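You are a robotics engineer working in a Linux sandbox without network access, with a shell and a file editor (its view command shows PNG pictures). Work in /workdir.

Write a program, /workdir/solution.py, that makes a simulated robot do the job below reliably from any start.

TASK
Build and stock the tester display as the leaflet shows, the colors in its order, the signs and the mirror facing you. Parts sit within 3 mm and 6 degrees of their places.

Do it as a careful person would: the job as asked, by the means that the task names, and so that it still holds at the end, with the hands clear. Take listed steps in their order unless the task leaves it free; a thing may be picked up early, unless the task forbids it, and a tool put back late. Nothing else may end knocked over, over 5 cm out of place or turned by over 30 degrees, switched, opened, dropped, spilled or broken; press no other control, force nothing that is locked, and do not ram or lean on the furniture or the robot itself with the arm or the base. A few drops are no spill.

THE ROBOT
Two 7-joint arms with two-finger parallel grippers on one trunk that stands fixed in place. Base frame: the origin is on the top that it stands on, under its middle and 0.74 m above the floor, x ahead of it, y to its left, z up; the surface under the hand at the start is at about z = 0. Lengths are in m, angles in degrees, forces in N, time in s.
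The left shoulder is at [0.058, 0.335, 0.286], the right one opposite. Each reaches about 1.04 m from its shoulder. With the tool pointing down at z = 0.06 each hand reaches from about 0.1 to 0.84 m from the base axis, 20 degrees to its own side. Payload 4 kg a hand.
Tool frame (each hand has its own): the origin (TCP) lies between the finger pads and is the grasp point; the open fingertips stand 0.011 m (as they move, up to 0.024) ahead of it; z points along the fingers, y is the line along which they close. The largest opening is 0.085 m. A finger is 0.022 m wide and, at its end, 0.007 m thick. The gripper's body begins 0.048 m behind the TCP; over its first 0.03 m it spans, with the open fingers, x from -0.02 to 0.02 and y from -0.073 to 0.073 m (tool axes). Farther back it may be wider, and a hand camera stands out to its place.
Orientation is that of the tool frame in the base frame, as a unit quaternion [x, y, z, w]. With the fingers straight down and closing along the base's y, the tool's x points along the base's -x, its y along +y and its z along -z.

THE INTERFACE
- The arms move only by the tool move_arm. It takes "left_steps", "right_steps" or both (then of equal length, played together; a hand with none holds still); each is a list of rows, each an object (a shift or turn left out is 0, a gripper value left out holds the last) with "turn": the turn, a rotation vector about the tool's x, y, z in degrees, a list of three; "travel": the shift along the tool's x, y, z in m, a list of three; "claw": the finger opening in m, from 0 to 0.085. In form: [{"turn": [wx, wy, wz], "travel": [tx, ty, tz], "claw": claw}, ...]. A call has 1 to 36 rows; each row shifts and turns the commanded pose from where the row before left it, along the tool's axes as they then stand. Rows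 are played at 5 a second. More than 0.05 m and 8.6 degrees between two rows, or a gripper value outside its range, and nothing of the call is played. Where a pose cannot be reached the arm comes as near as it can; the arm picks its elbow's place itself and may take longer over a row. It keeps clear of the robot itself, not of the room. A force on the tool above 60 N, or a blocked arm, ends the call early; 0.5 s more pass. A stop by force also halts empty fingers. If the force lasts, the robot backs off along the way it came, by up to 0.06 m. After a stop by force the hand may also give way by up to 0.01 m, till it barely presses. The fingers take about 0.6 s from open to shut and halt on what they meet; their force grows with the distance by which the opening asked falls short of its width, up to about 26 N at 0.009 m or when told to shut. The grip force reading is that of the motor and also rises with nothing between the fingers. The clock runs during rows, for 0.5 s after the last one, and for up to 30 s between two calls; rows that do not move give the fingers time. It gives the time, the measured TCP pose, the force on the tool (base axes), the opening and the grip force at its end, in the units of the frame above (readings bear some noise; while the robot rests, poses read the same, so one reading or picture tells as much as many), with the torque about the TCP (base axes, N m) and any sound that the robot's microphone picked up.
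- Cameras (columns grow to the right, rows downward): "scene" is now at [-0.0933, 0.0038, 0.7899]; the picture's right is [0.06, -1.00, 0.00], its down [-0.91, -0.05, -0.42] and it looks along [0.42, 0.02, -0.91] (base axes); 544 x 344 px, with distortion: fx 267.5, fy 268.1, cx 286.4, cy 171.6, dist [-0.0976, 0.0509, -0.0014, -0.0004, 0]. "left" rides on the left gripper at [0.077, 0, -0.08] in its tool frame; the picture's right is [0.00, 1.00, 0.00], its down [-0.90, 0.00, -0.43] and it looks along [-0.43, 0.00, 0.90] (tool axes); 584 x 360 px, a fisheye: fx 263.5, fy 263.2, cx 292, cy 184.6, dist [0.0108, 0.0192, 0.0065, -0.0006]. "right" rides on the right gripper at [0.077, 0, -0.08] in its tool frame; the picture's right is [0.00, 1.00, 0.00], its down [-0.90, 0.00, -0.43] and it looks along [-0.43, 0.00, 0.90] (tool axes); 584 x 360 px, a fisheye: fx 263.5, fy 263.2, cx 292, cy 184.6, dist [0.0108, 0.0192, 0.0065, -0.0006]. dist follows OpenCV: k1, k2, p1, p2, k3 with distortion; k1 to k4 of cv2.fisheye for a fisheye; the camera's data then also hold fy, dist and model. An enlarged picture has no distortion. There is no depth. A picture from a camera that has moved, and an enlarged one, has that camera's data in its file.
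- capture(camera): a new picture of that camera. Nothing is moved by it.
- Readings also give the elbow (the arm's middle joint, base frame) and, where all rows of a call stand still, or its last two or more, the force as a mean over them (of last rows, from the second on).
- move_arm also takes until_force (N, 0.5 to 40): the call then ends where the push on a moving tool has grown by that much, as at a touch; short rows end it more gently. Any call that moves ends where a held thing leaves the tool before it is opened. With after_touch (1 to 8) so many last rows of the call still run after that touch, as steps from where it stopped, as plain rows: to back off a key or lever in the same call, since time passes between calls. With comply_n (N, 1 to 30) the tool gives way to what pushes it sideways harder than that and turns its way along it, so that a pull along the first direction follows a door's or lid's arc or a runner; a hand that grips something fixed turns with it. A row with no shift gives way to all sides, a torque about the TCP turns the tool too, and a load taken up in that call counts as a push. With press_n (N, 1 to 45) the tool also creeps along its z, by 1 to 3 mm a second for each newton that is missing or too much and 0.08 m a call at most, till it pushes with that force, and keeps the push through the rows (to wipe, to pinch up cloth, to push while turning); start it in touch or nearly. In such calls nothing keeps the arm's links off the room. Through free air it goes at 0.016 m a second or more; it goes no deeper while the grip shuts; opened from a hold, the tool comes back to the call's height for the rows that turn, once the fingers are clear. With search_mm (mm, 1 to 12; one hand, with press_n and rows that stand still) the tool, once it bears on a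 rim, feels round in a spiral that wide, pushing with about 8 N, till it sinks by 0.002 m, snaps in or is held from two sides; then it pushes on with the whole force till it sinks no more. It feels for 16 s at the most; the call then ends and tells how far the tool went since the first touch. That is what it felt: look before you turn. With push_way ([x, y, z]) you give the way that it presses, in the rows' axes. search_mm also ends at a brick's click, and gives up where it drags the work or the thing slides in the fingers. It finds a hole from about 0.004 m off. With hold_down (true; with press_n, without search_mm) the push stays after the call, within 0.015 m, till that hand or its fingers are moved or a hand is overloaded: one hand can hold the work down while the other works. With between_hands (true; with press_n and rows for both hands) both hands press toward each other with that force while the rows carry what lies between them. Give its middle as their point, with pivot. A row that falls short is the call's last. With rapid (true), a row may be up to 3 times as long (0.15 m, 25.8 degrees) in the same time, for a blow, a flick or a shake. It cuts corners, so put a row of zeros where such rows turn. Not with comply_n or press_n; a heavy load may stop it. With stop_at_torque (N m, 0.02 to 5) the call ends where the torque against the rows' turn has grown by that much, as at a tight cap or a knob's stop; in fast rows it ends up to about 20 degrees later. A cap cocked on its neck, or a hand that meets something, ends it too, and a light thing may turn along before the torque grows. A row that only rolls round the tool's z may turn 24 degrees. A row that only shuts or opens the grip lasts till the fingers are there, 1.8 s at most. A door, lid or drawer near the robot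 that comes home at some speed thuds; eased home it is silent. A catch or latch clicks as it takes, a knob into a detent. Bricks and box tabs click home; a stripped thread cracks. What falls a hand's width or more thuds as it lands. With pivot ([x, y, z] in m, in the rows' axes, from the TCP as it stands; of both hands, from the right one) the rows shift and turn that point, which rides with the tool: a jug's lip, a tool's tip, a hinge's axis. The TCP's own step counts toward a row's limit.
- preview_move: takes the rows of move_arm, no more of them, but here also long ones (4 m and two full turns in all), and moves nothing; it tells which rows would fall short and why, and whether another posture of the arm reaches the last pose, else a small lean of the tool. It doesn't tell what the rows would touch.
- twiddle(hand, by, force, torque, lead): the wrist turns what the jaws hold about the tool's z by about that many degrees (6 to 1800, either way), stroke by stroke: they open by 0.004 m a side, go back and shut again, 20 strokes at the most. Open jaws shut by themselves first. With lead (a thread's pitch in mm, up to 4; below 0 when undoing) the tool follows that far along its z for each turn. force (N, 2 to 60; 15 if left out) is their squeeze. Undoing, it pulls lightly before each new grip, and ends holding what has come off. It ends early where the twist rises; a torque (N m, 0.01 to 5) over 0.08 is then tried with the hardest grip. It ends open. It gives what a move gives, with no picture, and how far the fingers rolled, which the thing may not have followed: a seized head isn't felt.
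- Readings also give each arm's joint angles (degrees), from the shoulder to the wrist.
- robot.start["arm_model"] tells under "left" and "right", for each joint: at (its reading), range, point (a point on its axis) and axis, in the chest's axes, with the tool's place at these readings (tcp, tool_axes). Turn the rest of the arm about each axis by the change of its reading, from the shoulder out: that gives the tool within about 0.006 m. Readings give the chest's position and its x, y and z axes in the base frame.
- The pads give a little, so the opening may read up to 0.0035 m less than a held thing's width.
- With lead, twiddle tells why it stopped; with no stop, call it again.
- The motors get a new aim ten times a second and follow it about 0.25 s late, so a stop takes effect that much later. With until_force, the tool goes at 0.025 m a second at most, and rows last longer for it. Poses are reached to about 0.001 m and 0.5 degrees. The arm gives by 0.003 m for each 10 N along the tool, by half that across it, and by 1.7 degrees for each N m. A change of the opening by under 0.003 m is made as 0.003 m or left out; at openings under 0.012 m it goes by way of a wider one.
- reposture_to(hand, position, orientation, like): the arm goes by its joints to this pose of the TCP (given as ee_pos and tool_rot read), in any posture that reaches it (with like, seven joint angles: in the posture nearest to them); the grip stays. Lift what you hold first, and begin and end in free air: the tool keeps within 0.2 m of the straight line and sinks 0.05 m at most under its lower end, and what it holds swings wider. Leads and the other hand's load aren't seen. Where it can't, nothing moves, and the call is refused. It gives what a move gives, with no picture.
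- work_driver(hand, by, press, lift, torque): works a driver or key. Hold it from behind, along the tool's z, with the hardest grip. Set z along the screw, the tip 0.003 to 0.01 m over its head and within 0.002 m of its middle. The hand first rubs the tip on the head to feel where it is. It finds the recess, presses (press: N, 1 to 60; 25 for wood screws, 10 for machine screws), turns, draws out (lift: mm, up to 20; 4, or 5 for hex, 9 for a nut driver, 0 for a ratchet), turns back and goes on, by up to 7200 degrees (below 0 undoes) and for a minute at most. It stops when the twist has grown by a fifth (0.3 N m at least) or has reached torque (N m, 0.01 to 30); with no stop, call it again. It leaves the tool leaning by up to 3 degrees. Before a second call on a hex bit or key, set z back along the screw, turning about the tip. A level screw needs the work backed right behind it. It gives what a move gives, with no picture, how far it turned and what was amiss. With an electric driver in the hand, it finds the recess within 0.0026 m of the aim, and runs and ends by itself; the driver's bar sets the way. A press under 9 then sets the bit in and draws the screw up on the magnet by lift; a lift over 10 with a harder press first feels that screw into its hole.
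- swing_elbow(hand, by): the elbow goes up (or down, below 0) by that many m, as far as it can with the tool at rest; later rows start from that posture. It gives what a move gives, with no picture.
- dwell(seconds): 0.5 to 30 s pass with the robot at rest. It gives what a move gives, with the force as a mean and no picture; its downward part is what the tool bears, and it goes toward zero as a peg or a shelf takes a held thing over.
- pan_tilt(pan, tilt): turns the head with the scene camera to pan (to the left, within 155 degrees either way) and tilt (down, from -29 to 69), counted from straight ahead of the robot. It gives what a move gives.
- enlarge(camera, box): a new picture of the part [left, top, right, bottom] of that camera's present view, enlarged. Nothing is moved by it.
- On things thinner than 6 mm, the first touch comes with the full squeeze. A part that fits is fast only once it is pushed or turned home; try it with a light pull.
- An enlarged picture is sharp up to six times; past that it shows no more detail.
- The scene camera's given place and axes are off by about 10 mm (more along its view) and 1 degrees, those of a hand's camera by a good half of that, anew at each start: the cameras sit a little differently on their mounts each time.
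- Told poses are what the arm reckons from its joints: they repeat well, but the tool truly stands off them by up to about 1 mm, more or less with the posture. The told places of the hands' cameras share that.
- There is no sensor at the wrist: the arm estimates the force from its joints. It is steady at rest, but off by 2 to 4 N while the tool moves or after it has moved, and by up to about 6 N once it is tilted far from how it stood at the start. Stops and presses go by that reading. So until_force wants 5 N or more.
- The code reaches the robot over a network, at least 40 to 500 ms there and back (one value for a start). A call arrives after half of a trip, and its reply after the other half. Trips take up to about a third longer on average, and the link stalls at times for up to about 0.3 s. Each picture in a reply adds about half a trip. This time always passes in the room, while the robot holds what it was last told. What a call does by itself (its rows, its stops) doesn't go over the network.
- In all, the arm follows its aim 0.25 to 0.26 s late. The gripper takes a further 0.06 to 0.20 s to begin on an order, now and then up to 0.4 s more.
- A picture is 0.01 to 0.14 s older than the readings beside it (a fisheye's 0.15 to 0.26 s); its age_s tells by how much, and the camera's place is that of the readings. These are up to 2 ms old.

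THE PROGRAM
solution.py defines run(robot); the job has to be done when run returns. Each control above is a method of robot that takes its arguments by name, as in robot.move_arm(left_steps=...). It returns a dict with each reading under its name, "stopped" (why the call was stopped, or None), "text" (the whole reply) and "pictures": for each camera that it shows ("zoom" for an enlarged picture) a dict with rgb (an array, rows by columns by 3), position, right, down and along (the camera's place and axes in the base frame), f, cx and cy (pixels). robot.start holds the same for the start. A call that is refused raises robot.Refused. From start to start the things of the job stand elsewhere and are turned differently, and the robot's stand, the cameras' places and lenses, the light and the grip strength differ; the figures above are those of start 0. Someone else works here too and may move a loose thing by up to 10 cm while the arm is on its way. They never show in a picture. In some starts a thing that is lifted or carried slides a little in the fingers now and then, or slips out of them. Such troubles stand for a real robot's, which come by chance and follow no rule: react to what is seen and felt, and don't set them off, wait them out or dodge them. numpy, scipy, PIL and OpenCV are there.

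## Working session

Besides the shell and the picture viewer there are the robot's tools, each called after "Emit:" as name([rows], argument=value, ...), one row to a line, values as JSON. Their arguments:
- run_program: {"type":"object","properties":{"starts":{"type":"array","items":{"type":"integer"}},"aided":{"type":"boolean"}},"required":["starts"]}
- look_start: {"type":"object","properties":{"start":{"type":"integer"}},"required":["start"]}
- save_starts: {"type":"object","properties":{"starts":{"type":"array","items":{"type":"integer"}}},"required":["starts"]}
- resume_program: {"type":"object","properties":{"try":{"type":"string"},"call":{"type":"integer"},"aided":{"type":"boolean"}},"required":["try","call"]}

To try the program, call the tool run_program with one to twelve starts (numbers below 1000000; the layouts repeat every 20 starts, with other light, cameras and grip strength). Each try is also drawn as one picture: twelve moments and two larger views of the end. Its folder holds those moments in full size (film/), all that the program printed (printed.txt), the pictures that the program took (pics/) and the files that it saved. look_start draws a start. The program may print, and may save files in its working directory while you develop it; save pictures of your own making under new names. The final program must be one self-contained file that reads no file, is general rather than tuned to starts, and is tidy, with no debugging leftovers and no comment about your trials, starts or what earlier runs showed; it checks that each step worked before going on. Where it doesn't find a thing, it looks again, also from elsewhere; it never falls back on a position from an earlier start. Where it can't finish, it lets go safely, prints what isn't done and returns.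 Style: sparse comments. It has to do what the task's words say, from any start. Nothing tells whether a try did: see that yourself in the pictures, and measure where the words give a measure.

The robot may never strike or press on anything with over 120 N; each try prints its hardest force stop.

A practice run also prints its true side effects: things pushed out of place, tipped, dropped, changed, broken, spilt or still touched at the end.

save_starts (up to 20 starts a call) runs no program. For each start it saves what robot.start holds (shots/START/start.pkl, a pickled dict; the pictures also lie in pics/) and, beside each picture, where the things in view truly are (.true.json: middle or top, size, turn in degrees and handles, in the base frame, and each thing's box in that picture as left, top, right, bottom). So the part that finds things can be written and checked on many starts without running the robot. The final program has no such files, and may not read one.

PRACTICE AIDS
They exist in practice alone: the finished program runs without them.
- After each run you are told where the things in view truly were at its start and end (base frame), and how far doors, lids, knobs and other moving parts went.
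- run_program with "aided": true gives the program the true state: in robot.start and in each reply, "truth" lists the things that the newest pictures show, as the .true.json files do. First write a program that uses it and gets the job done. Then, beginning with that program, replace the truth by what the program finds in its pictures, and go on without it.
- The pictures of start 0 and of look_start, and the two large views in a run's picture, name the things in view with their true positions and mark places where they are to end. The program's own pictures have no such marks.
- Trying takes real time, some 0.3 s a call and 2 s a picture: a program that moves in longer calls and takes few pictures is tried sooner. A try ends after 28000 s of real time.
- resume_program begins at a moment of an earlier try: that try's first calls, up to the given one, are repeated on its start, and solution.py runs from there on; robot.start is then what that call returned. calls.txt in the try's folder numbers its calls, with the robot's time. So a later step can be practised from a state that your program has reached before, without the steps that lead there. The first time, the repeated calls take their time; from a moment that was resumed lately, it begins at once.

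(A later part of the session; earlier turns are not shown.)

View /workdir/runs/046_start11008/film.png

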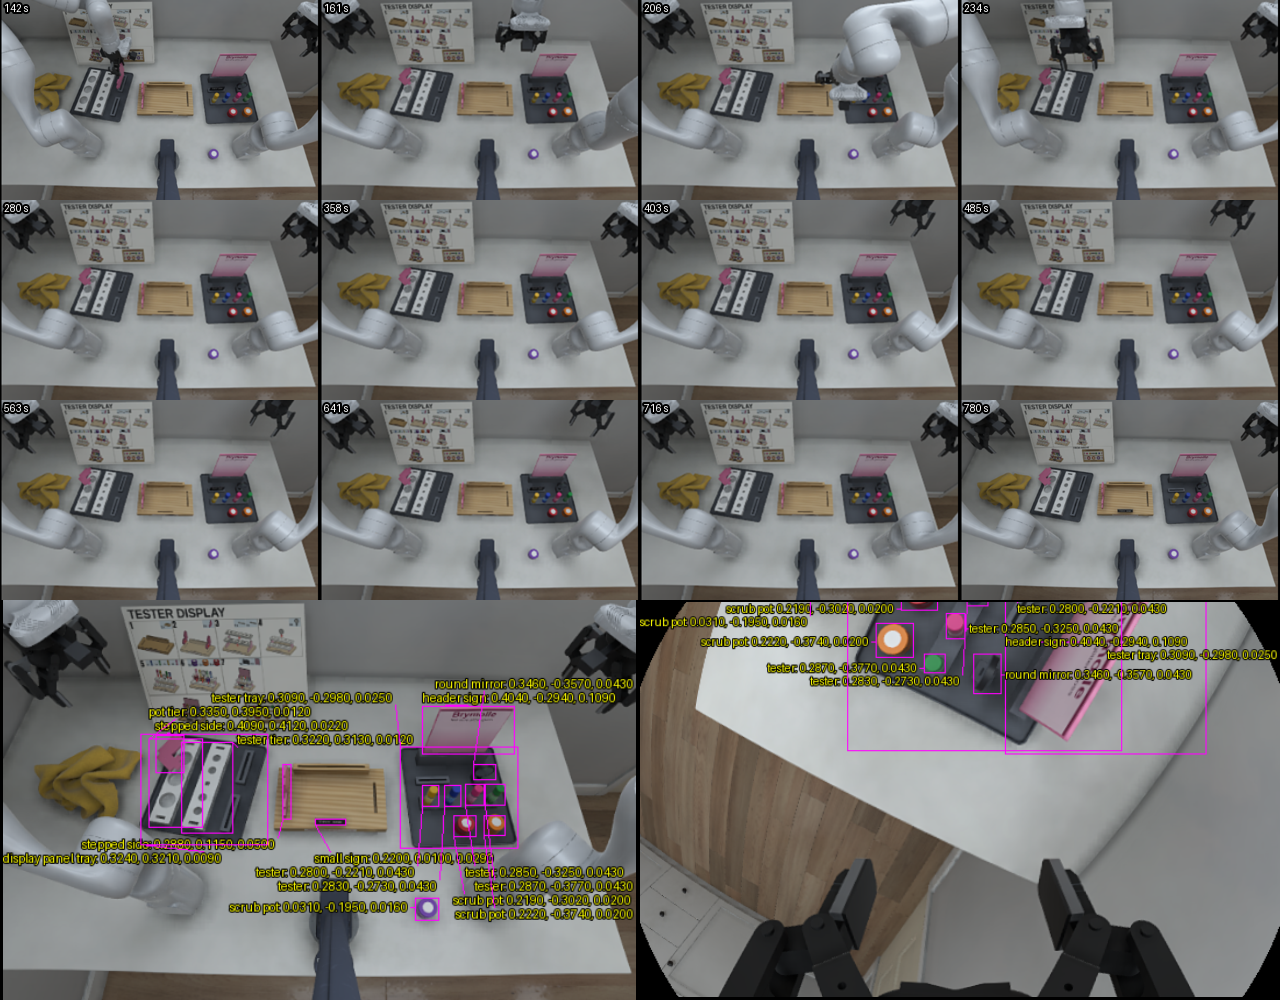

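```bash
cd /workdir && cp solution_v13_final.py solution.py && wc -l src/*.py solution.py && diff -r src_v13 src | head -300
```

```text
   394 src/a_geom.py
   367 src/b_parts.py
   252 src/c_arm.py
   158 src/c_look.py
   720 src/d_job.py
    96 src/z_dev.py
  1843 solution.py
  3830 total
diff -r src_v13/b_parts.py src/b_parts.py
127c127
<         self.home = None            # where it was taken from
---
>         self.homes = []             # where it was taken from, each time
138a139,145
> 
>     @property
>     def undisturbed(self):
>         """Whether it was never taken, or seems to stand again where it was taken from."""
>         return all(self.pose is not None and not toppled(home)
>                    and np.linalg.norm(carry(self.pose, self.middle) - carry(home, self.middle)) < 15 * MM
>                    for home in self.homes[-1:])
diff -r src_v13/c_arm.py src/c_arm.py
206c206
<                 lost.fell_at = here + np.clip((lost.home[:2, 3] - here) / 2, -0.02, 0.02)
---
>                 lost.fell_at = here + np.clip((lost.homes[-1][:2, 3] - here) / 2, -0.02, 0.02)
diff -r src_v13/c_look.py src/c_look.py
56c56,59
<     return settle(picture, part.showing, pose, spread(4, 4, 1, 0.2, 0.2, turning), known, (4, 3, 2))
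---
>     pose, share = settle(picture, part.showing, pose, spread(4, 4, 1, 0.2, 0.2, turning), known, (4, 3, 2))
>     seen_as = inv(picture.pose) @ pose
>     whole, unhidden = (len(picture.outline(shape, seen_as, hiding)[0]) for hiding in ((), known))
>     return pose, share * unhidden / max(whole, 1)
88c91
<     starts = [pose for pose in (part.pose, part.home, seat) if pose is not None]
---
>     starts = [pose for pose in (part.pose, *part.homes, seat) if pose is not None]
diff -r src_v13/d_job.py src/d_job.py
316a317
>         """Seeks the part as one that may lie anyhow; an undisturbed one every other time as upright."""
320,321c321,322
<         disturbed = attempt > 1 or part.home is not None
<         found = ((disturbed and last is not None and self.seek(part, last))
---
>         upright = part.undisturbed and attempt % 2
>         found = ((not upright and last is not None and self.seek(part, last))
360c361
<         things = self.things(part) + BODY + (self.trays if toppled(start) or part.home is not None else [])
---
>         things = self.things(part) + BODY + (self.trays if toppled(start) or part.homes else [])
465c466,467
<         part.home, part.pose = part.pose, None
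---
>         part.homes.append(part.pose)
>         part.pose = None
557c559,561
<         if not toppled(place):
---
>         if toppled(place):
>             hand.move(shift(z=-part.sunk - 14 * MM) @ hand.pose, pace=MM, until_force=TOUCH)
>         else:
559c563,564
<         hand.move(shift(z=-part.sunk - 14 * MM) @ hand.pose, pace=MM, until_force=TOUCH)
---
>             if not self.ease_in(hand, place):
>                 raise Trouble(f'the {part.name} could not be set down')
643,645c648,655
<         """Stands a part on the bare table, or lays it there so that it can be stood up next."""
<         spot = self.bare_spot()
<         places = spun(spot, range(0, 360, 30)) if part.stands_free else [self.seat_of(part)]
---
>         """Stands a part on the bare table or, either way round, in its holder;
>         or lays it on the table so that it can be stood up next."""
>         spot, seat = self.bare_spot(), self.seat_of(part)
>         if part.stands_free:
>             places = spun(spot, range(0, 360, 30))
>         else:
>             holders = [pose for home in part.homes[:1] for pose in spun(home, (0, 180))]
>             places = [seat, *(pose for pose in holders if any(self.choices(part, pose, [seat])))]
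647c657
<             ways = [spot @ part.resting(pose) for way in part.lying for pose in spun(way, range(0, 360, 45))]
---
>             ways = [spot @ part.resting(pose) for way in part.lying for pose in spun(way, range(0, 360, 30))]
672c682
<                     self.set_down(hand, hand.held.home)
---
>                     self.set_down(hand, hand.held.homes[-1])
691,693c701,704
<         """Installs all in order; what had to be left gets another go before the header is in the way."""
<         *rest, header = self.parts
<         for part in (*rest, *rest, header):
---
>         """Installs all in order. What had to be left gets another go at the end of its step,
>         and a last one before the header is in the way."""
>         *steps, last = [list(step) * 2 for _, step in itertools.groupby(self.parts, type)]
>         for part in itertools.chain(*steps, self.parts[:-1], last):
diff -r src_v13/z_dev.py src/z_dev.py
57a58
>         if 'homes' not in d: p.homes = [] if d['home'] is None else [d['home']]
65c66
<         ps = [p.pose if not p.fitted else p.home for p in (*job.parts[:2], job.parts[-1])]
---
>         ps = [p.pose if not p.fitted else p.homes[0] for p in (*job.parts[:2], job.parts[-1])]
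```

```bash
cd /workdir && cat src/c_look.py
```

```text
# ---------------------------------------------------------------- finding things

def spread(*values):
    """Three lengths in mm and three angles in degrees."""
    return np.array(values) * np.r_[[MM] * 3, [DEG] * 3]


def settle_together(pictures, members, pivot, sigma, reaches):
    """The move that lays (shape, pose, what may hide it) members on their edges, and the share
    of these that were met. sigma is how far they may be off, in the axes of pivot."""
    def posed(picture, pose):
        to_camera, local = inv(picture.pose) @ pivot, inv(pivot) @ pose
        return lambda x: to_camera @ nudge(x) @ local
    x, share = fit([(picture, shape, posed(picture, pose), blockers)
                    for picture in pictures for shape, pose, blockers in members], sigma, reaches)
    return pivot @ nudge(x) @ inv(pivot), share


def settle(picture, shapes, pose, sigma, blockers=(), reaches=(12, 6, 3, 2)):
    """Refines one thing's pose."""
    move, share = settle_together([picture], [(shape, pose, blockers) for shape in shapes],
                                  frame(pose[:3, 3]), sigma, reaches)
    return move @ pose, share


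def best_of(fits):
    """Of (pose, share) pairs the first one, unless another is clearly better."""
    best = max(fits, key=lambda found: found[1])
    return fits[0] if fits[0][1] > best[1] - 0.02 else best


def on_colour(picture, rule, marks, taken=(), least=0.75):
    """A test for sweep: the marks lie on the right colour, and off the things already known."""
    def allowed(pose, offsets):
        good = np.ones(len(offsets), bool)
        if rule is not None:
            at = picture.pixels(carry(pose, marks) + offsets[:, None])
            good = (picture.sample(picture.cue(rule), at, 0) * picture.inside(at)).mean(1) > least
        for shape, place in taken:
            low, high = shape.hull.min(0), shape.hull.max(0)
            local = carry(inv(place), carry(pose, marks.mean(0)) + offsets)
            good &= ~((local > low - 4 * MM) & (local < high + 4 * MM)).all(1)
        return good
    return allowed


def spot(picture, part, around, span, known):
    """Where in the picture the part stands upright, and how well it fits there."""
    shape = part.shape.above(part.sunk)
    marks = part.marks if part.mask else shape.hull.mean(0)[None]
    pose, score = sweep(picture, shape, spun(shift(*around[:2], TRAY_FLOOR), part.headings),
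                        patch(span, 2.5 * MM), 2.5 * MM, (), on_colour(picture, part.mask, marks, known))
    if score < 0.25:
        return pose, 0.0
    turning = 3 if len(part.headings) > 1 else 0.01
    pose, share = settle(picture, part.showing, pose, spread(4, 4, 1, 0.2, 0.2, turning), known, (4, 3, 2))
    seen_as = inv(picture.pose) @ pose
    whole, unhidden = (len(picture.outline(shape, seen_as, hiding)[0]) for hiding in ((), known))
    return pose, share * unhidden / max(whole, 1)


def grounded(points, things):
    """The points, each set on whatever is highest at its place."""
    heights = np.full(len(points), TRAY_FLOOR)
    for shape, pose in things:
        local = carry(inv(pose), points)[:, :2]
        for low, high in () if toppled(pose) else shape.boxes:
            over = ((local > low[:2]) & (local < high[:2])).all(1)
            heights[over] = np.maximum(heights[over], pose[2, 3] + high[2])
    return np.c_[points[:, :2], heights]


def spot_fallen(pictures, part, places, seat, known, trays):
    """The pose of a part that lies anyhow at one of the places or by its seat, and the share
    of its edges met."""
    def fitted(pose, pictures, reaches, tilt=10):
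        members = [(shape, pose, known + trays) for shape in part.shapes]
        move, share = settle_together(pictures, members, frame(carry(pose, part.middle)),
                                      spread(10, 10, 15, tilt, tilt, 10), reaches)
        return move @ pose, share

    def merit(found):
        pose, share = found
        taken = any(np.linalg.norm(carry(pose, part.middle) - twin) < 15 * MM for twin in twins)
        if taken or carry(pose, part.shape.hull)[:, 2].min() > HIGHEST_LEDGE:
            return -np.inf
        return (share - 0.4) * sum(len(picture.outline(shape, inv(picture.pose) @ pose, known + trays)[0])
                                   for picture in pictures for shape in part.shapes)

    twins = [carry(pose, part.middle) for shape, pose in known if np.array_equal(shape.hull, part.shape.hull)]
    starts = [pose for pose in (part.pose, *part.homes, seat) if pose is not None]
    offsets = np.vstack([grounded(places, known), patch(0.04, 4 * MM) + seat[:3, 3] + part.depth / 2 * Z])
    others = [(shape, pose) for shape, pose in known if shape is not Plinth.shape]
    for picture in pictures[:2] if part.mask else ():
        allowed = on_colour(picture, part.mask, part.marks, others, 0.45)
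        rough = [sweep(picture, part.shape, poses, offsets, 4 * MM, allowed=allowed, grain=10)
                 for poses in part.tumbles()]
        starts += [fitted(pose, [picture], (24, 12, 6))[0]
                   for pose, _ in heapq.nlargest(16, rough, key=lambda found: found[1])]
    best = max((fitted(pose, pictures, (18, 10, 5, 3, 2)) for pose in starts), key=merit)
    for way, leeway in ((np.eye(4), 0.15), *((way, 0.04) for way in part.lying)):
        centred = best[0] @ frame(part.middle) @ inv(way)
        if lean(centred) < 20:   # from above, a slight lean is hard to tell from none
            even = fitted(level(centred) @ way @ frame(-part.middle), pictures, (10, 5, 3, 2), tilt=0.1)
            note('  even', round(even[1], 2), 'against', round(best[1], 2), round(lean(centred), 1))
            best = even if even[1] > best[1] - leeway else best
    return best if merit(best) > 0 else (best[0], 0.0)


def in_fingers(pictures, part, tool, hold, span):
    """The pose of a held part, which may have slid or swung, and the share of its edges met."""
    def fitted(pose):
        def off_the_pads(shape):
            x, y, z = carry(inv(tool) @ pose, shape.edges[:, :3]).T
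            return shape.only((np.abs(x) > 15 * MM) | (np.abs(y) < span / 2 - 2 * MM)
                              | (z > fingertip(span) + 5 * MM))
        move, share = settle_together(pictures, [(off_the_pads(shape), pose, ()) for shape in part.shapes],
                                      tool, spread(*part.slack), (12, 6, 3, 2))
        return move @ pose, share

    return best_of([fitted(shift(z=-slide * MM) @ tool @ turn(Y, swing) @ hold)
                    for slide, swing in itertools.product(part.slides, part.swings)])


def read_leaflet(picture):
    """The hues of the testers and of the pots, each from left to right, in the view from above."""
    _, s, v = np.moveaxis(hsv(cv2.GaussianBlur(picture.rgb, (0, 0), 0.7)), -1, 0)
    paper = cv2.dilate(cv2.blur(v, (5, 5)), np.ones((41, 41)))
    ink = np.uint8((s > 0.25) | (v < 0.6 * paper))
    ink = cv2.morphologyEx(ink, cv2.MORPH_CLOSE, np.ones((3, 3)))
    board = np.float32([(80, 130), (-80, 130), (-80, -130), (80, -130)])
    spots = [circle(4, STEP_X, y, 8) for y in TESTER_WELLS]
    spots += [circle(15, -STEP_X, y, 8) for y in POT_WELLS]
    blanks = np.array([(x, y) for x in (-47, -11, 11, 47) for y in (-90, -30, 30, 90)]
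                      + [(-STEP_X, y) for y in POT_WELLS])
    for contour in cv2.findContours(ink, cv2.RETR_LIST, cv2.CHAIN_APPROX_SIMPLE)[0]:
        if cv2.contourArea(contour) < 1500:
            continue
        outline = cv2.convexHull(contour)
        quad = np.float32(cv2.approxPolyDP(outline, 0.03 * cv2.arcLength(outline, True), True))[:, 0]
        if len(quad) != 4:
            continue
        if cv2.contourArea(quad, True) > 0:
            quad = quad[::-1]
        for first in range(4):
            turned = np.roll(quad, -first, 0)
            mapping = cv2.getPerspectiveTransform(board, turned)

            def colours(points, mapping=mapping):
                at = cv2.perspectiveTransform(np.float32(points)[None], mapping)[0]
                return np.stack([picture.sample(picture.rgb[..., k], at) for k in range(3)], -1)
            dots = hsv(np.array([np.median(colours(points), 0) for points in spots])[None])[0]
            white = hsv(colours(blanks)[None])[0, :, 1] < 0.2
            if dots[:, 1].min() > 0.35 and white.mean() > 0.85:
                return dots[:, 0].tolist()
    return None
```

```bash
cd /workdir && sed -n 1,420p src/d_job.py
```

```text
# ---------------------------------------------------------------- the job

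CRUISE, CEILING = 0.27, 0.41
APPROACH = 75 * MM
HOVER = 16 * MM
MARGIN = 14 * MM
TOUCH, BUMP, PUSH, KNOCK = 6.0, 9.0, 12.0, 18.0   # N


def viewpoint(hand, target, distance, yaw, tip):
    """A hand's pose from which target lies ahead of the fingers in its picture."""
    pose = turn(Z, yaw) @ turn(Y, tip + 180)
    sight = pose[:3, :3] @ np.array([-np.sin(14 * DEG), 0, np.cos(14 * DEG)])
    return frame(target - distance * sight - carry(pose, hand.mount[:3, 3])) @ pose


def raised(pose, height):
    return shift(z=max(0.0, height - pose[2, 3])) @ pose


def cheapest_first(options, *costs):
    """The options of finite cost in the order of their summed costs, worked out only as needed."""
    queue = [(0, index, 0, option) for index, option in enumerate(options)]
    while queue:
        total, index, done, option = heapq.heappop(queue)
        if done == len(costs):
            yield option
        elif (total := total + costs[done](*option)) < np.inf:
            heapq.heappush(queue, (total, index, done + 1, option))


class Job:
    def __init__(self, robot):
        self.link = Link(robot)
        self.scene = Camera(self.link, 'scene')
        self.hands = {name: Hand(self.link, name) for name in ('left', 'right')}
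        self.parts = kit()
        self.plinth = Plinth('plinth', 0, 0, 0)
        self.trays = []

    def things(self, *without):
        """All that has a known place, as shapes with their poses."""
        return [(part.shape, part.pose) for part in (self.plinth, *self.parts)
                if part.pose is not None and part not in without]

    @property
    def built(self):
        return [self.plinth] + [part for part in self.parts if part.fitted]

    def move_built(self, move):
        for part in self.built:
            part.pose = move @ part.pose

    # ---- getting about

    def room(self, tool, opening, things, load=None, floor=0.0):
        """The least gap between a hand, with its load, and the things."""
        fingers = gripper(round(opening / MM))
        gap = carry(tool, np.vstack([fingers.hull, WRIST.hull]))[:, 2].min() - floor
        for shape, pose in things:
            if gap < 0:
                break
            points = carry(inv(tool) @ pose, shape.skin)
            points = points[np.hypot(points[:, 0], points[:, 1]) < 0.2]
            gap = min(gap, fingers.gap_to(points), WRIST.gap_to(points))
            if load:
                gap = min(gap, load[0].gap_to(carry(inv(load[1]), points)))
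        return gap

    def near_leaflet(self, tool):
        if self.plinth.pose is None or tool[2, 3] > CRUISE + 0.02:
            return False
        return carry(inv(self.plinth.pose), wrist_of(tool))[0] > 0.24

    def way(self, hand, start, goal, part=None, hold=None):
        """Up, across and down: as low as the things allow, and wide of the robot's body."""
        things, load, low = self.things(part), None, CRUISE
        opening = hand.opening if part else 0.085
        if part:
            load = part.shape, hold
            low = 0.05 + max(pose[2, 3] - carry(pose @ hold, part.shape.hull)[:, 2].min()
                             for pose in (start, goal))

        @functools.cache
        def across(height, ahead):
            first, *middle, last = hand.across(raised(start, height), raised(goal, height))
            return [first, *(shift(max(0, ahead - pose[0, 3])) @ pose for pose in middle), last]

        def blocked(*route):
            clear = all((pose[2, 3] >= CRUISE or hand.posture(pose)[3] < JOINT_LIMITS[3] - 2)
                        and self.room(pose, opening, things, load) > MARGIN
                        for pose in trace(across(*route), 0.02, 10))
            return 0 if clear else np.inf

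        def squeeze(*route):
            return sum(max(0, MARGIN - self.room(pose, opening, BODY, load, -np.inf))
                       for pose in trace([start, *across(*route), goal], 0.02, 10))

        routes = cheapest_first(itertools.product(np.arange(low, CEILING, 0.015), (0, 0.16, 0.21, 0.26)),
                                lambda height, ahead: height / 2 + ahead / 20, blocked, squeeze)
        return [*across(*next(routes, (CEILING, 0))), goal]

    def travel(self, hand, goal, claw=None):
        path = self.way(hand, hand.pose, goal, hand.held, hand.hold)
        direct = hand.reaches(*path)
        if not direct or (hand.awry and not hand.held):
            note('  reposture', hand.name, hand.reading('joint angles'), show(goal))
            height = max(path[0][2, 3], CRUISE) + 0.04
            hand.move(raised(hand.pose, height))
            if not hand.reposture(raised(goal, height)) and not direct:
                hand.reposture(raised(self.rest_pose(hand), height))
            path = self.way(hand, hand.pose, goal, hand.held, hand.hold)
        if hand.held:
            hand.go(*path[:-1])
            hand.go(goal, until_force=KNOCK)
        else:
            hand.go(*path, claw=claw)

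    def rest_pose(self, hand):
        return shift(0.36, 0.45 * hand.side, 0.32) @ turn(Z, 60 * hand.side) @ turn(Y, 180)

    def park(self, hand):
        if np.linalg.norm(hand.pose[:3, 3] - self.rest_pose(hand)[:3, 3]) > 0.02:
            self.travel(hand, self.rest_pose(hand))

    def clear_for(self, hand):
        for other in self.hands.values():
            if other is not hand:
                self.park(other)

    def tour(self, hand, target, distance, sides):
        """Takes the hand's camera to each (yaw, tip) side of a target that it can reach."""
        for yaw, tip in sides:
            view = viewpoint(hand, target, distance, yaw * hand.side, tip)
            cramped = self.room(view, hand.opening, self.things() + BODY) < MARGIN
            if cramped or self.near_leaflet(view) or hand.strain(view) == np.inf:
                continue
            try:
                self.clear_for(hand)
                self.travel(hand, view)
            except Trouble:
                continue
            yield hand

    # ---- first looks

    def sight_slots(self, camera, near, span):
        """A picture of the plinth, its pose as that picture shows it, and the share of edges met."""
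        picture = camera.look(carry(near, Plinth.shape.hull), span)
        ray = unit(near[:3, 3] - picture.pose[:3, 3])
        for farther in (0, 12, -12, 24, -24, 36, -36, 48, -48):
            poses = spun(frame(farther * MM * ray) @ near, range(-6, 7))
            pose, _ = sweep(picture, Plinth.slots, poses, patch(span + 0.014, 2 * MM), 2 * MM)
            pose, share = settle(picture, [Plinth.slots], pose, spread(10, 10, 10, 2, 2, 2),
                                 reaches=(12, 8, 5, 3, 2))
            if share > 0.9:
                break
        return picture, pose, share

    def find_plinth(self):
        """The bare plinth as the scene camera sees it, or failing that a hand's camera."""
        tours = (self.tour(hand, 0.3 * X, 0.5, [(0, 10)]) for hand in self.hands.values())
        for camera in itertools.chain([self.scene] * 2, *tours):
            picture = camera.capture()
            near, _ = sweep(picture, Plinth.shape, spun(shift(0.35), range(-45, 46, 3)),
                            patch(0.35, 6 * MM), 6 * MM,
                            allowed=on_colour(picture, Plinth.mask, Plinth.marks))
            picture, pose, share = self.sight_slots(camera, near, 0.03)
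            note('plinth', camera.name, share, show(near), show(pose))
            if share > 0.7:
                return shift(*near[:2, 3]) @ turn(Z, heading(pose))
        raise Trouble('the plinth was not found')

    def plinth_views(self, hand):
        """Pictures of the plinth from several sides, each with the plinth's pose in the camera."""
        span = 0.07
        for camera in self.tour(hand, self.plinth.pose[:3, 3], 0.37,
                                ((0, 15), (0, -15), (80, -15), (40, 15), (80, 5), (0, 0), (-30, 0))):
            picture, pose, share = self.sight_slots(camera, self.plinth.pose, span)
            note(hand.name, 'view', share)
            if share > 0.8:
                self.plinth.pose, span = shift(*pose[:2, 3]) @ turn(Z, heading(pose)), 0.025
                yield picture, inv(picture.pose) @ pose

    def calibrate(self, hand):
        """Finds how the hand's camera sits on its mount, and with that the plinth's true place."""
        views = list(itertools.islice(self.plinth_views(hand), 4))
        if len(views) < 3:
            raise Trouble(f'the {hand.name} camera could not make out the plinth')
        sigma = np.r_[spread(8, 8, 8, 1, 1, 1), spread(30, 30, 0.3, 0.05, 0.05, 5)]
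        hull = Plinth.shape.hull

        def posed(picture, x):
            return inv(picture.told @ nudge(x[:6])) @ self.plinth.pose @ nudge(x[6:])

        def misses(x):
            return np.concatenate([(carry(posed(picture, x), hull) - carry(seen, hull)).ravel() / MM
                                   for picture, seen in views] + [x / sigma])

        first = least_squares(misses, np.zeros(12), x_scale=sigma).x
        terms = [(picture, Plinth.slots,
                  lambda x, p=picture, i=12 + 6 * n: nudge(x[i:i + 6]) @ posed(p, first + x[:12]), ())
                 for n, (picture, _) in enumerate(views)]
        arm_error = np.tile(spread(0.25, 0.25, 0.25, 0.03, 0.03, 0.03), len(views))
        x, share = fit(terms, np.r_[sigma, arm_error], (6, 3, 2))
        x = first + x[:12]
        note(hand.name, share, show(nudge(x[:6])), show(level(self.plinth.pose @ nudge(x[6:]))))
        if share < 0.8:
            raise Trouble(f'the views of the {hand.name} camera do not agree')
        hand.correction = nudge(x[:6])
        self.plinth.pose = level(self.plinth.pose @ nudge(x[6:]))

    def calibrate_scene(self):
        picture, pose, share = self.sight_slots(self.scene, self.plinth.pose, 0.07)
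        if share > 0.7:
            self.scene.correction = inv(picture.told) @ self.plinth.pose @ inv(pose) @ picture.pose
        note('scene', share, show(self.scene.correction))

    def leaflet_views(self):
        for y in (0.22, 0.0, 0.44, -0.22):
            region = corners((0.15, y - 0.25, 0), (0.35, y + 0.25, 0.15))
            yield self.scene.look(carry(self.plinth.pose, region), 0)
        for y in (0.2, 0.35, 0.0, -0.2):
            hand = self.hands['left' if y >= 0 else 'right']
            middle = carry(self.plinth.pose, (0.27, y, 0.1))
            for camera in self.tour(hand, middle, 0.42, [(0, -25)]):
                yield camera.look(middle + corners((-0.06, -0.2, -0.1), (0.06, 0.2, 0.1)), 0)

    def read_order(self):
        hues = next(filter(None, map(read_leaflet, self.leaflet_views())), None)
        if hues is None:
            raise Trouble('the leaflet could not be read')
        rounds = sorted((p for p in self.parts if isinstance(p, Round)),
                        key=lambda p: (-p.seat[0, 3], -p.seat[1, 3]))
        for part, hue in zip(rounds, hues):
            part.paint(hue, [h for other, h in zip(rounds, hues) if type(other) is type(part)])
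        note('hues', np.round(hues))

    def views(self, close):
        """Pictures of the table, each with the middle of what it shows."""
        x, y = self.plinth.pose[:2, 3]
        for around in () if close else ((x, y + 0.28), (x, y - 0.29), (0.1, -0.1)):
            region = np.vstack([corners((-0.18, -0.2, 0), (0.18, 0.2, 0.06)), (0.12, 0, 0.22)])
            yield self.scene.look(carry(shift(*around), region), 0), around
        for around in ((0.12, -0.1), (x, y - 0.29), (0.12, 0.15), (x, y + 0.28)):
            hand = self.hands['left' if around[1] > y else 'right']
            for camera in self.tour(hand, np.r_[around, 0], 0.45, [(0, 25 if around[0] < 0.25 else 5)]):
                yield camera.look(carry(shift(*around), corners((-0.2, -0.2, 0), (0.2, 0.2, 0))), 0), around

    def survey(self, wanted, close=False):
        """Looks over the table till the wanted parts are found; close: with the hands' cameras only."""
        self.clear_for(None)
        header = self.parts[-1]
        loose = sorted((p for p in self.parts if not p.fitted), key=lambda p: p is not header)
        shares = {}
        for picture, around in self.views(close):
            for part in loose:
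                if shares.get(part, 0) > 0.7 or (part.mask is None and header.pose is None):
                    continue
                centre, span = (around, 0.2) if part.mask else (carry(header.pose, part.holder), 0.03)
                known = self.things(part, *(p for p in loose if p not in shares))
                pose, share = spot(picture, part, centre, span, known)
                if share > shares.get(part, 0.55 if part.pose is None or part in wanted else 0.8):
                    part.pose, shares[part] = pose, share
                    note('  found', part.name, round(share, 2), show(pose))
            if all(part in shares for part in wanted):
                return True
        return False

    def place_trays(self):
        """Works out where the trays are from what stands in their holders."""
        sides, header = [p.pose for p in self.parts if isinstance(p, Side)], self.parts[-1].pose
        if all(pose is not None for pose in (*sides, header)):
            self.trays = [(PANEL_TRAY, between(*sides, 0.5)), (TESTER_TRAY, header)]

    def seek(self, part, around):
        """Looks closely round a place for a part that may lie anyhow. Tells whether it is there."""
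        size, middle = np.ptp(part.shape.hull, axis=0), np.r_[around, part.middle[2]]
        hands = sorted(self.hands.values(), key=lambda hand: -hand.side * around[1])
        for hand in hands:
            hand.claw(0.085)
        sides = ((0, 0), (70, -15), (0, 25), (0, -20), (-40, 10), (40, 20), (90, 15))
        tours = (self.tour(hand, middle, 0.3 + 0.4 * np.linalg.norm(size), sides) for hand in hands)
        half = np.r_[[size[:2].max() / 2 + 0.08] * 2, size[2] / 2]
        region = middle + corners(-half, half)
        pictures = [camera.look(region) for camera in itertools.islice(itertools.chain(*tours), 3)]
        if not pictures:
            return False
        others = self.things(part)
        for index, (shape, pose) in enumerate(self.trays):
            move, share = settle_together(pictures, [(shape, pose, others)], pose,
                                          spread(3, 3, 0.3, 0.05, 0.05, 1), (10, 6, 3, 2))
            note('  tray', round(share, 2), show(inv(pose) @ move @ pose))
            if share > 0.4:
                self.trays[index] = shape, move @ pose
        places = patch(0.11, 4 * MM) + middle
        pose, share = spot_fallen(pictures, part, places, self.seat_of(part), others, self.trays)
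        note('  sought', round(share, 2), carry(pose, part.middle) / MM, 'lean', round(lean(pose), 1), pose[:3, 2])
        if share > 0.55:
            part.pose = pose
        return share > 0.55

    def glimpses(self, part):
        """Places all over the table where something like the part lies."""
        for aside in (-0.3, 0, 0.3):
            self.clear_for(None)
            places = patch(0.24, 4 * MM) + (0.3, self.plinth.pose[1, 3] + aside, 0)
            pose, share = spot_fallen([self.scene.look(places, 0.02)], part, places,
                                      self.seat_of(part), self.things(part), self.trays)
            note('  glimpse', round(share, 2), carry(pose, part.middle) / MM)
            if share > 0.55:
                yield carry(pose, part.middle)[:2]

    def find_again(self, part, attempt):
        """Seeks the part as one that may lie anyhow; an undisturbed one every other time as upright."""
        self.clear_for(None)
        self.follow_display()
        last = part.fell_at if part.pose is None else carry(part.pose, part.middle)[:2]
        upright = part.undisturbed and attempt % 2
        found = ((not upright and last is not None and self.seek(part, last))
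                 or self.survey([part], close=attempt % 2 == 0)
                 or any(self.seek(part, around) for around in self.glimpses(part)))
        if not found and part.pose is None:
            raise Trouble(f'the {part.name} was not found')

    def follow_display(self):
        """Finds the display again, should it have been pushed away."""
        hull = Plinth.shape.hull
        picture = self.scene.look(carry(self.plinth.pose, hull), 0.11)
        pose, score = sweep(picture, Plinth.shape, spun(self.plinth.pose, range(-30, 31, 2)),
                            patch(0.11, 3 * MM), 3 * MM)
        note('  display', round(score, 2), show(inv(self.plinth.pose) @ pose))
        if score > 0.4 and np.abs(carry(pose, hull) - carry(self.plinth.pose, hull)).max() > 15 * MM:
            self.move_built(pose @ inv(self.plinth.pose))
            members = [(part.shape, part.pose, self.things(part)) for part in self.built]
            move, _ = settle_together([picture], members, pose, spread(6, 6, 0.3, 0.05, 0.05, 2),
                                      (20, 12, 6, 3))
            self.move_built(move)
            note('  display moved', _, show(self.plinth.pose))

    # ---- handling

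    def seat_of(self, part):
        """Where the part belongs, going by the things that carry it."""
        carriers = self.carriers(part)
        if len(carriers) == 1:
            return carriers[0].pose @ inv(carriers[0].seat) @ part.seat
        left, right = (carry(side.pose @ inv(side.seat), (part.seat[0, 3], side.seat[1, 3], part.seat[2, 3]))
                       for side in carriers)
        across = unit(left - right)
        back = unit(np.cross(across, Z))
        return frame((left + right) / 2, np.c_[back, across, np.cross(back, across)])

    def carriers(self, part):
        return [p for p in (self.plinth, *self.parts) if p.name in part.stands_on]

    def choices(self, part, start, goals):
        """Hands and grips with room and reach both at the start and at a goal, the best first."""
        things = self.things(part) + BODY + (self.trays if toppled(start) or part.homes else [])
        ground = grounded(carry(start, [part.middle]), self.things(part))[0, 2]
        floor = np.clip(carry(start, part.shape.hull)[:, 2].min(), 0, ground)
        if toppled(start) and part.pinches:
            starts, grips = [start], part.rescue_grips(start)
        else:
            starts, grips = [start @ turn(Z, spin) for spin in part.spins], part.grips()
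        poses, origins = [*starts, *goals], range(len(starts))

        @functools.cache
        def strain(hand, grip, at):
            tool = poses[at] @ grip.pose
            if self.near_leaflet(tool):
                return np.inf
            return max(hand.strain(tool), hand.strain(raised(tool, CRUISE)))

        @functools.cache
        def tightness(grip, at):
            tool = poses[at] @ grip.pose
            if at in origins:
                stages = (0, grip.width), (0, grip.opening), (APPROACH, grip.opening)
                wanted, gap = 7, min(self.room(tool @ shift(z=-back), opening, things, floor=floor)
                                     for back, opening in stages)
            else:
                wanted, gap = 4, self.room(tool, grip.width + 8 * MM, things)
            return max(0, wanted - gap / MM) if gap > MM else np.inf

        def twist(grip, a, b):
            return angle_gap(heading(poses[a] @ grip.pose), heading(poses[b] @ grip.pose)) / 200

        for grip, hand, a, b in cheapest_first(
                itertools.product(grips, self.hands.values(), origins, range(len(starts), len(poses))),
                lambda grip, hand, a, b: grip.awkward + 4 * (hand.name != part.hand),
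                lambda grip, hand, a, b: strain(hand, grip, a),
                lambda grip, hand, a, b: strain(hand, grip, b) + twist(grip, a, b),
                lambda grip, hand, a, b: tightness(grip, a),
                lambda grip, hand, a, b: tightness(grip, b)):
            if all(np.linalg.norm(wrist_of(poses[a] @ grip.pose) - point) > 0.04 for point in part.barred):
                yield hand, poses[a], grip, poses[b]

    def choose(self, part, goals):
        """Brings a hand over the part, for the best grip that the arm can play through."""
        for hand, pose, grip, goal in itertools.islice(self.choices(part, part.pose, goals), 6):
            tool, end = pose @ grip.pose, goal @ grip.pose
            near, lifted = tool @ shift(z=-APPROACH), shift(z=part.sunk + 0.02) @ tool
            hover = shift(z=part.depth + HOVER) @ end
            note('  grip', hand.name, 'yaw', round(heading(tool) % 360 - 180), round(heading(hover) % 360 - 180), 'lean', round(180 - lean(tool)), round(180 - lean(end)), 'w', grip.width, carry(inv(tool) @ pose, part.middle) / MM, hand.posture(tool).round(), hand.posture(end).round())
            self.clear_for(hand)
            with contextlib.suppress(Trouble):
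                self.travel(hand, raised(near, CRUISE), claw=grip.opening)
                if hand.awry:
                    hand.reposture(hand.pose)
                if hand.reaches(near, tool, *self.way(hand, lifted, hover, part, inv(grip.pose)), end):
                    part.pose = pose
                    return hand, grip, goal
            note('TROUBLE in choose')
            part.barred.append(wrist_of(tool))
        if not any(self.choices(part, part.pose, goals)):
            part.barred.clear()
        raise Trouble(f'the {part.name} is out of reach')
```

```bash
cd /workdir && sed -n 420,720p src/d_job.py
```

```text
        raise Trouble(f'the {part.name} is out of reach')

    def bare_spot(self):
        """The freest place behind the plinth, where a part can be taken anew."""
        self.clear_for(None)
        spots = [self.plinth.pose @ shift(0.16, y) for y in np.arange(-0.12, 0.13, 0.03)]
        picture = self.scene.look([spot[:3, 3] for spot in spots], 0.06)

        def clutter(spot):
            at = picture.pixels(carry(spot, patch(0.04, 2 * MM)))
            return picture.sample(picture.cue(bright), at).std()
        return min(spots, key=clutter)

    def check_on(self, hand, part, span):
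        """Looks at a waiting part again and makes sure that it is still about there."""
        picture = hand.look(carry(part.pose, part.shape.hull), span + 3 * MM)
        shapes, others, sigma = part.showing, self.things(part), spread(2, 2, 0.7, *part.wobble)
        turns = (0,) if isinstance(part, Round) else range(-4, 5)
        if toppled(part.pose):
            shapes, others, sigma = part.shapes, others + self.trays, spread(2, 2, 1, 1, 1, 3)
        pose, _ = sweep(picture, shapes[0], spun(part.pose, turns), patch(span, MM), MM, others, crop=True)
        pose, share = settle(picture, shapes, pose, sigma, others, reaches=(8, 4, 3, 2))
        note('  look', 0, round(share, 2), show(pose))
        if share < 0.45:
            raise Trouble(f'the {part.name} is not where it was')
        part.pose = pose

    def pick(self, hand, part, grip):
        def short_by(distance):
            return part.pose @ grip.pose @ shift(z=-distance)

        part.barred.append(wrist_of(short_by(0)))
        self.check_on(hand, part, 15 * MM)
        if hand.pose[2, 3] > short_by(APPROACH)[2, 3] + 0.03:
            hand.go(short_by(APPROACH), until_force=BUMP)
            self.check_on(hand, part, 8 * MM)
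        hand.go(short_by(0.03), until_force=BUMP)
        self.check_on(hand, part, 4 * MM)
        hand.go(short_by(0), pace=5 * MM, until_force=BUMP)
        hand.claw(0)
        note('  width', hand.opening / MM, hand.reading('joint angles'))
        if not -3.5 * MM < hand.opening - grip.width < 3 * MM:
            hand.claw(grip.opening)
            raise Trouble(f'the fingers missed the {part.name}')
        part.barred.pop()
        hand.held, hand.hold, hand.span = part, inv(hand.pose) @ part.pose, grip.width
        part.homes.append(part.pose)
        part.pose = None
        hand.go(shift(z=part.sunk + 0.02) @ hand.pose, pace=8 * MM)
        self.gauge(hand)

    def gauge(self, hand):
        """Measures how the part lies in the fingers, where it may have slid."""
        part = hand.held
        pictures = [hand.look(carry(hand.pose @ hand.hold, points), 8 * MM)
                    for points in (part.shape.hull, *part.details)]
        tool = hand.tool_at(pictures[0])
        pose, share = in_fingers(pictures, part, tool, hand.hold, hand.span)
        note('  hold', round(share, 2), show(inv(tool) @ pose @ inv(hand.hold)))
        if share < 0.3:
            raise Trouble(f'the {part.name} cannot be made out in the fingers')
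        hand.hold = inv(tool) @ pose

    def sight(self, hand, part):
        """Measures what carries the part, from over its seat."""
        carriers, seat = self.carriers(part), self.seat_of(part)
        pictures = [hand.look(carry(seat @ shift(z=part.depth), points))
                    for points in (corners((-0.07, -0.11, 0), (0.07, 0.11, 0)), *part.details)]
        load = [(part.shape, hand.tool_at(pictures[0]) @ hand.hold)] if hand.held else []
        members = [(shape, p.pose, self.things(p) + load)
                   for p in (carriers if len(carriers) == 1 else self.built)
                   for shape in (*p.landmarks(pictures[0].pose[:3, 3]), *part.guides)]

        def fitted(start, reaches):
            moved = [(shape, start @ pose, rest) for shape, pose, rest in members]
            move, share = settle_together(pictures, moved, seat, spread(2, 2, 0.7, 0.2, 0.2, 0.4), reaches)
            return move @ start, share

        tries = [fitted(np.eye(4), reaches) for reaches in ((10, 6, 3, 2), (30, 18, 10, 6, 3, 2))]
        tries += [fitted(frame(offset), (6, 3, 2)) for offset in patch(2.5 * MM, 2.5 * MM)]
        move, share = best_of(tries)
        note('  sight', round(share, 2), show(inv(seat) @ move @ seat))
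        if share < 0.4:
            raise Trouble(f'the place for the {part.name} is not where it was')
        self.move_built(move)

    def line_up(self, hand, goal):
        """Brings the part's feet over the goal as closely as the aim's steps allow."""
        part = hand.held
        steps = np.array(list(itertools.product(*[range(-n, n + 1) for n in (3, 3, 2, 2, 2, 1)])))
        turns = Rotation.from_rotvec(steps[:, 3:] * AIM_STEP[3:]).as_matrix()
        for attempt in range(6):
            tool = hand.pose
            held = tool @ hand.hold
            feet = (carry(held, part.feet) - tool[:3, 3]) @ turns.transpose(0, 2, 1)
            feet = carry(inv(goal), feet + (tool[:3, 3] + steps[:, :3] * MM)[:, None]) - part.feet
            miss = np.abs(feet[..., :2]).max((1, 2))
            slant = np.linalg.norm(np.cross(turns @ held[:3, 2], goal[:3, 2]), axis=1)
            cost = miss + 0.6 * slant * part.depth + 0.1 * np.abs(feet[..., 2]).max(1)
            cost += 0.02 * MM * np.count_nonzero(steps, axis=1)
            best = cost.argmin()
            note('  line', show(inv(goal) @ held), steps[best], round(miss[best] / MM, 2))
            now = len(steps) // 2
            if best == now or cost[now] < part.play * (0.6 + 0.08 * attempt):
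                break
            hand.step(steps[best])

    def ease_in(self, hand, seat):
        """Lowers the part under a force limit, feeling for the opening if it meets the rim.
        Tells whether it went home."""
        depth = hand.held.depth

        def height():
            return (inv(seat) @ hand.pose @ hand.hold)[2, 3]

        for limit in (TOUCH, PUSH):
            if height() > depth / 5:
                hand.move(shift(z=-height() - depth / 3 - MM) @ hand.pose, pace=MM, until_force=limit)
                note('  down', limit, show(inv(seat) @ hand.pose @ hand.hold), hand.reading('contact_force'))
            if height() > 1.15 * depth:
                return False
        if height() > depth / 2:
            hand.play([{}] * 5, press_n=8, search_mm=3, push_way=(-hand.pose[2, :3]).tolist())
            note('  search', show(inv(seat) @ hand.pose @ hand.hold))
        return -depth / 3 < height() < depth / 2

    def let_go(self, hand):
        part = hand.held
        part.pose, hand.held = hand.pose @ hand.hold, None
        hand.claw(hand.span + 8 * MM)
        hand.move(hand.pose @ shift(z=-0.05), pace=0.01)

    def set_down(self, hand, place):
        """Puts the held part on a place other than its seat."""
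        part = hand.held
        above = shift(z=part.sunk + 8 * MM) @ place
        self.travel(hand, shift(z=HOVER) @ above @ inv(hand.hold))
        self.gauge(hand)
        hand.go(above @ inv(hand.hold), pace=5 * MM, until_force=BUMP)
        if toppled(place):
            hand.move(shift(z=-part.sunk - 14 * MM) @ hand.pose, pace=MM, until_force=TOUCH)
        else:
            self.line_up(hand, above)
            if not self.ease_in(hand, place):
                raise Trouble(f'the {part.name} could not be set down')
        note('  set down', show(inv(place) @ hand.pose @ hand.hold))
        self.let_go(hand)

    def insert(self, hand, part):
        def hover():
            return self.seat_of(part) @ shift(*part.aside, part.depth + HOVER) @ inv(hand.hold)

        self.travel(hand, hover())
        for _ in range(4):
            self.gauge(hand)
            self.sight(hand, part)
            seat = self.seat_of(part)
            above = seat @ shift(z=part.depth + part.headroom)
            path = [pose @ inv(hand.hold) for pose in (seat @ shift(z=part.depth + HOVER), above)]
            if not hand.move(*path, pace=5 * MM, until_force=TOUCH):
                self.line_up(hand, above)
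                if self.ease_in(hand, seat):
                    return self.let_go(hand)
            hand.move(raised(hand.pose, hover()[2, 3]), hover(), pace=4 * MM, until_force=KNOCK)
        raise Trouble(f'the {part.name} would not go in')

    def in_place(self, part, pose):
        off = inv(self.seat_of(part)) @ pose
        return not toppled(off) and np.abs(carry(off, part.middle) - part.middle).max() < 3 * MM

    def round_about(self, hand, part):
        return self.tour(hand, carry(part.pose, part.middle), 0.36, ((0, -15), (60, -15), (80, 0), (0, 0)))

    def sits(self, hand, part):
        """Looks whether a part that was let go sits in its place."""
        seat, sigma = self.seat_of(part), spread(1, 1, 1.5, 1, 1, part.wobble[2])
        picture = hand.look(carry(seat, part.shape.hull), 6 * MM)
        starts = list(itertools.product((seat, part.pose), ((8, 4, 2), (24, 12, 6, 3, 2))))
        starts += [(frame(offset) @ seat, (6, 3, 2)) for offset in patch(1.5 * MM, 1.5 * MM)]
        starts += [(shift(z=share * part.depth) @ seat, (12, 6, 3, 2)) for share in (0.5, 1)]
        fits = [settle(picture, part.shapes, start, sigma, self.things(part), reaches)
                for start, reaches in starts]
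        pose, share = best_of([found for found in fits if self.in_place(part, found[0])] or [(seat, 0.0)])
        note('  seated', round(share, 2), show(inv(seat) @ pose), round(max(s for _, s in fits), 2))
        if share < max(0.4, best_of(fits)[1] - 0.15):
            return False
        part.pose = pose
        return True

    def inspect(self, hand, part):
        """In doubt, measures the display anew, as it may have been nudged, and looks from other sides."""
        tour = self.round_about(hand, part)
        part.fitted = self.sits(hand, part)
        for camera in () if part.fitted else itertools.islice(itertools.chain([hand], tour), 4):
            with contextlib.suppress(Trouble):
                self.sight(camera, part)
            part.fitted = self.sits(camera, part)
            if part.fitted:
                break
        if not part.fitted:
            raise Trouble(f'the {part.name} does not sit right')

    # ---- the whole job

    def prepare(self):
        for hand in self.hands.values():
            x, y, _ = hand.pose[:3, 3]
            hand.move(frame((min(x, 0.4), y, 0.32), hand.pose[:3, :3]))
        for hand in self.hands.values():
            hand.reposture(self.rest_pose(hand))
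        self.clear_for(None)
        self.plinth.pose = self.find_plinth()
        for hand in self.hands.values():
            self.clear_for(hand)
            self.calibrate(hand)
        self.clear_for(None)
        self.calibrate_scene()
        self.read_order()
        self.survey(self.parts)
        self.place_trays()

    def needs_new_grip(self, part):
        if toppled(part.pose) and part.stands_free:
            return True
        movable = part.stands_free or (toppled(part.pose) and part.lying)
        return movable and not any(self.choices(part, part.pose, [self.seat_of(part)]))

    def move_aside(self, part):
        """Stands a part on the bare table or, either way round, in its holder;
        or lays it on the table so that it can be stood up next."""
        spot, seat = self.bare_spot(), self.seat_of(part)
        if part.stands_free:
            places = spun(spot, range(0, 360, 30))
        else:
            holders = [pose for home in part.homes[:1] for pose in spun(home, (0, 180))]
            places = [seat, *(pose for pose in holders if any(self.choices(part, pose, [seat])))]
        if not any(self.choices(part, part.pose, places)):
            ways = [spot @ part.resting(pose) for way in part.lying for pose in spun(way, range(0, 360, 30))]
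            places = [pose for pose in ways if any(self.choices(part, pose, places))]
        hand, grip, place = self.choose(part, places)
        self.pick(hand, part, grip)
        self.set_down(hand, place)

    def install(self, part):
        if self.in_place(part, part.pose):   # it slipped into its seat
            part.pose = self.seat_of(part)
            part.fitted = any(self.sits(hand, part) for hand in self.round_about(self.hands[part.hand], part))
            if part.fitted:
                return
        for _ in range(2):
            if self.needs_new_grip(part):
                self.move_aside(part)
        hand, grip, _ = self.choose(part, [self.seat_of(part)])
        self.pick(hand, part, grip)
        self.insert(hand, part)
        self.inspect(hand, part)

    def free_hands(self):
        """Puts back what is still held."""
        for hand in self.hands.values():
            if hand.held:
                try:
                    self.set_down(hand, hand.held.homes[-1])
                except Trouble:
                    if hand.held:
                        hand.move(shift(z=-0.3) @ hand.pose, pace=4 * MM, until_force=TOUCH)
                        self.let_go(hand)

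    def persist(self, part):
        """Installs a part, looking round anew after each setback."""
        for attempt in range(5):
            try:
                if attempt or part.pose is None:
                    self.find_again(part, attempt)
                return self.install(part)
            except Trouble as trouble:
                note('TROUBLE', trouble)
                print(f'Setback: {trouble}.')
                self.free_hands()

    def build(self):
        """Installs all in order. What had to be left gets another go at the end of its step,
        and a last one before the header is in the way."""
        *steps, last = [list(step) * 2 for _, step in itertools.groupby(self.parts, type)]
        for part in itertools.chain(*steps, self.parts[:-1], last):
            if not part.fitted and all(p is self.plinth or p.fitted for p in self.carriers(part)):
                self.persist(part)
        self.clear_for(None)

    def run(self):
        try:
            self.prepare()
            self.build()
        except Trouble as trouble:
            print(f'Stopped: {trouble}.')
        missing = [part.name for part in self.parts if not part.fitted]
        print(f'Not done: {", ".join(missing)}.' if missing else 'The display is complete.')


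def run(robot):
    Job(robot).run()
```

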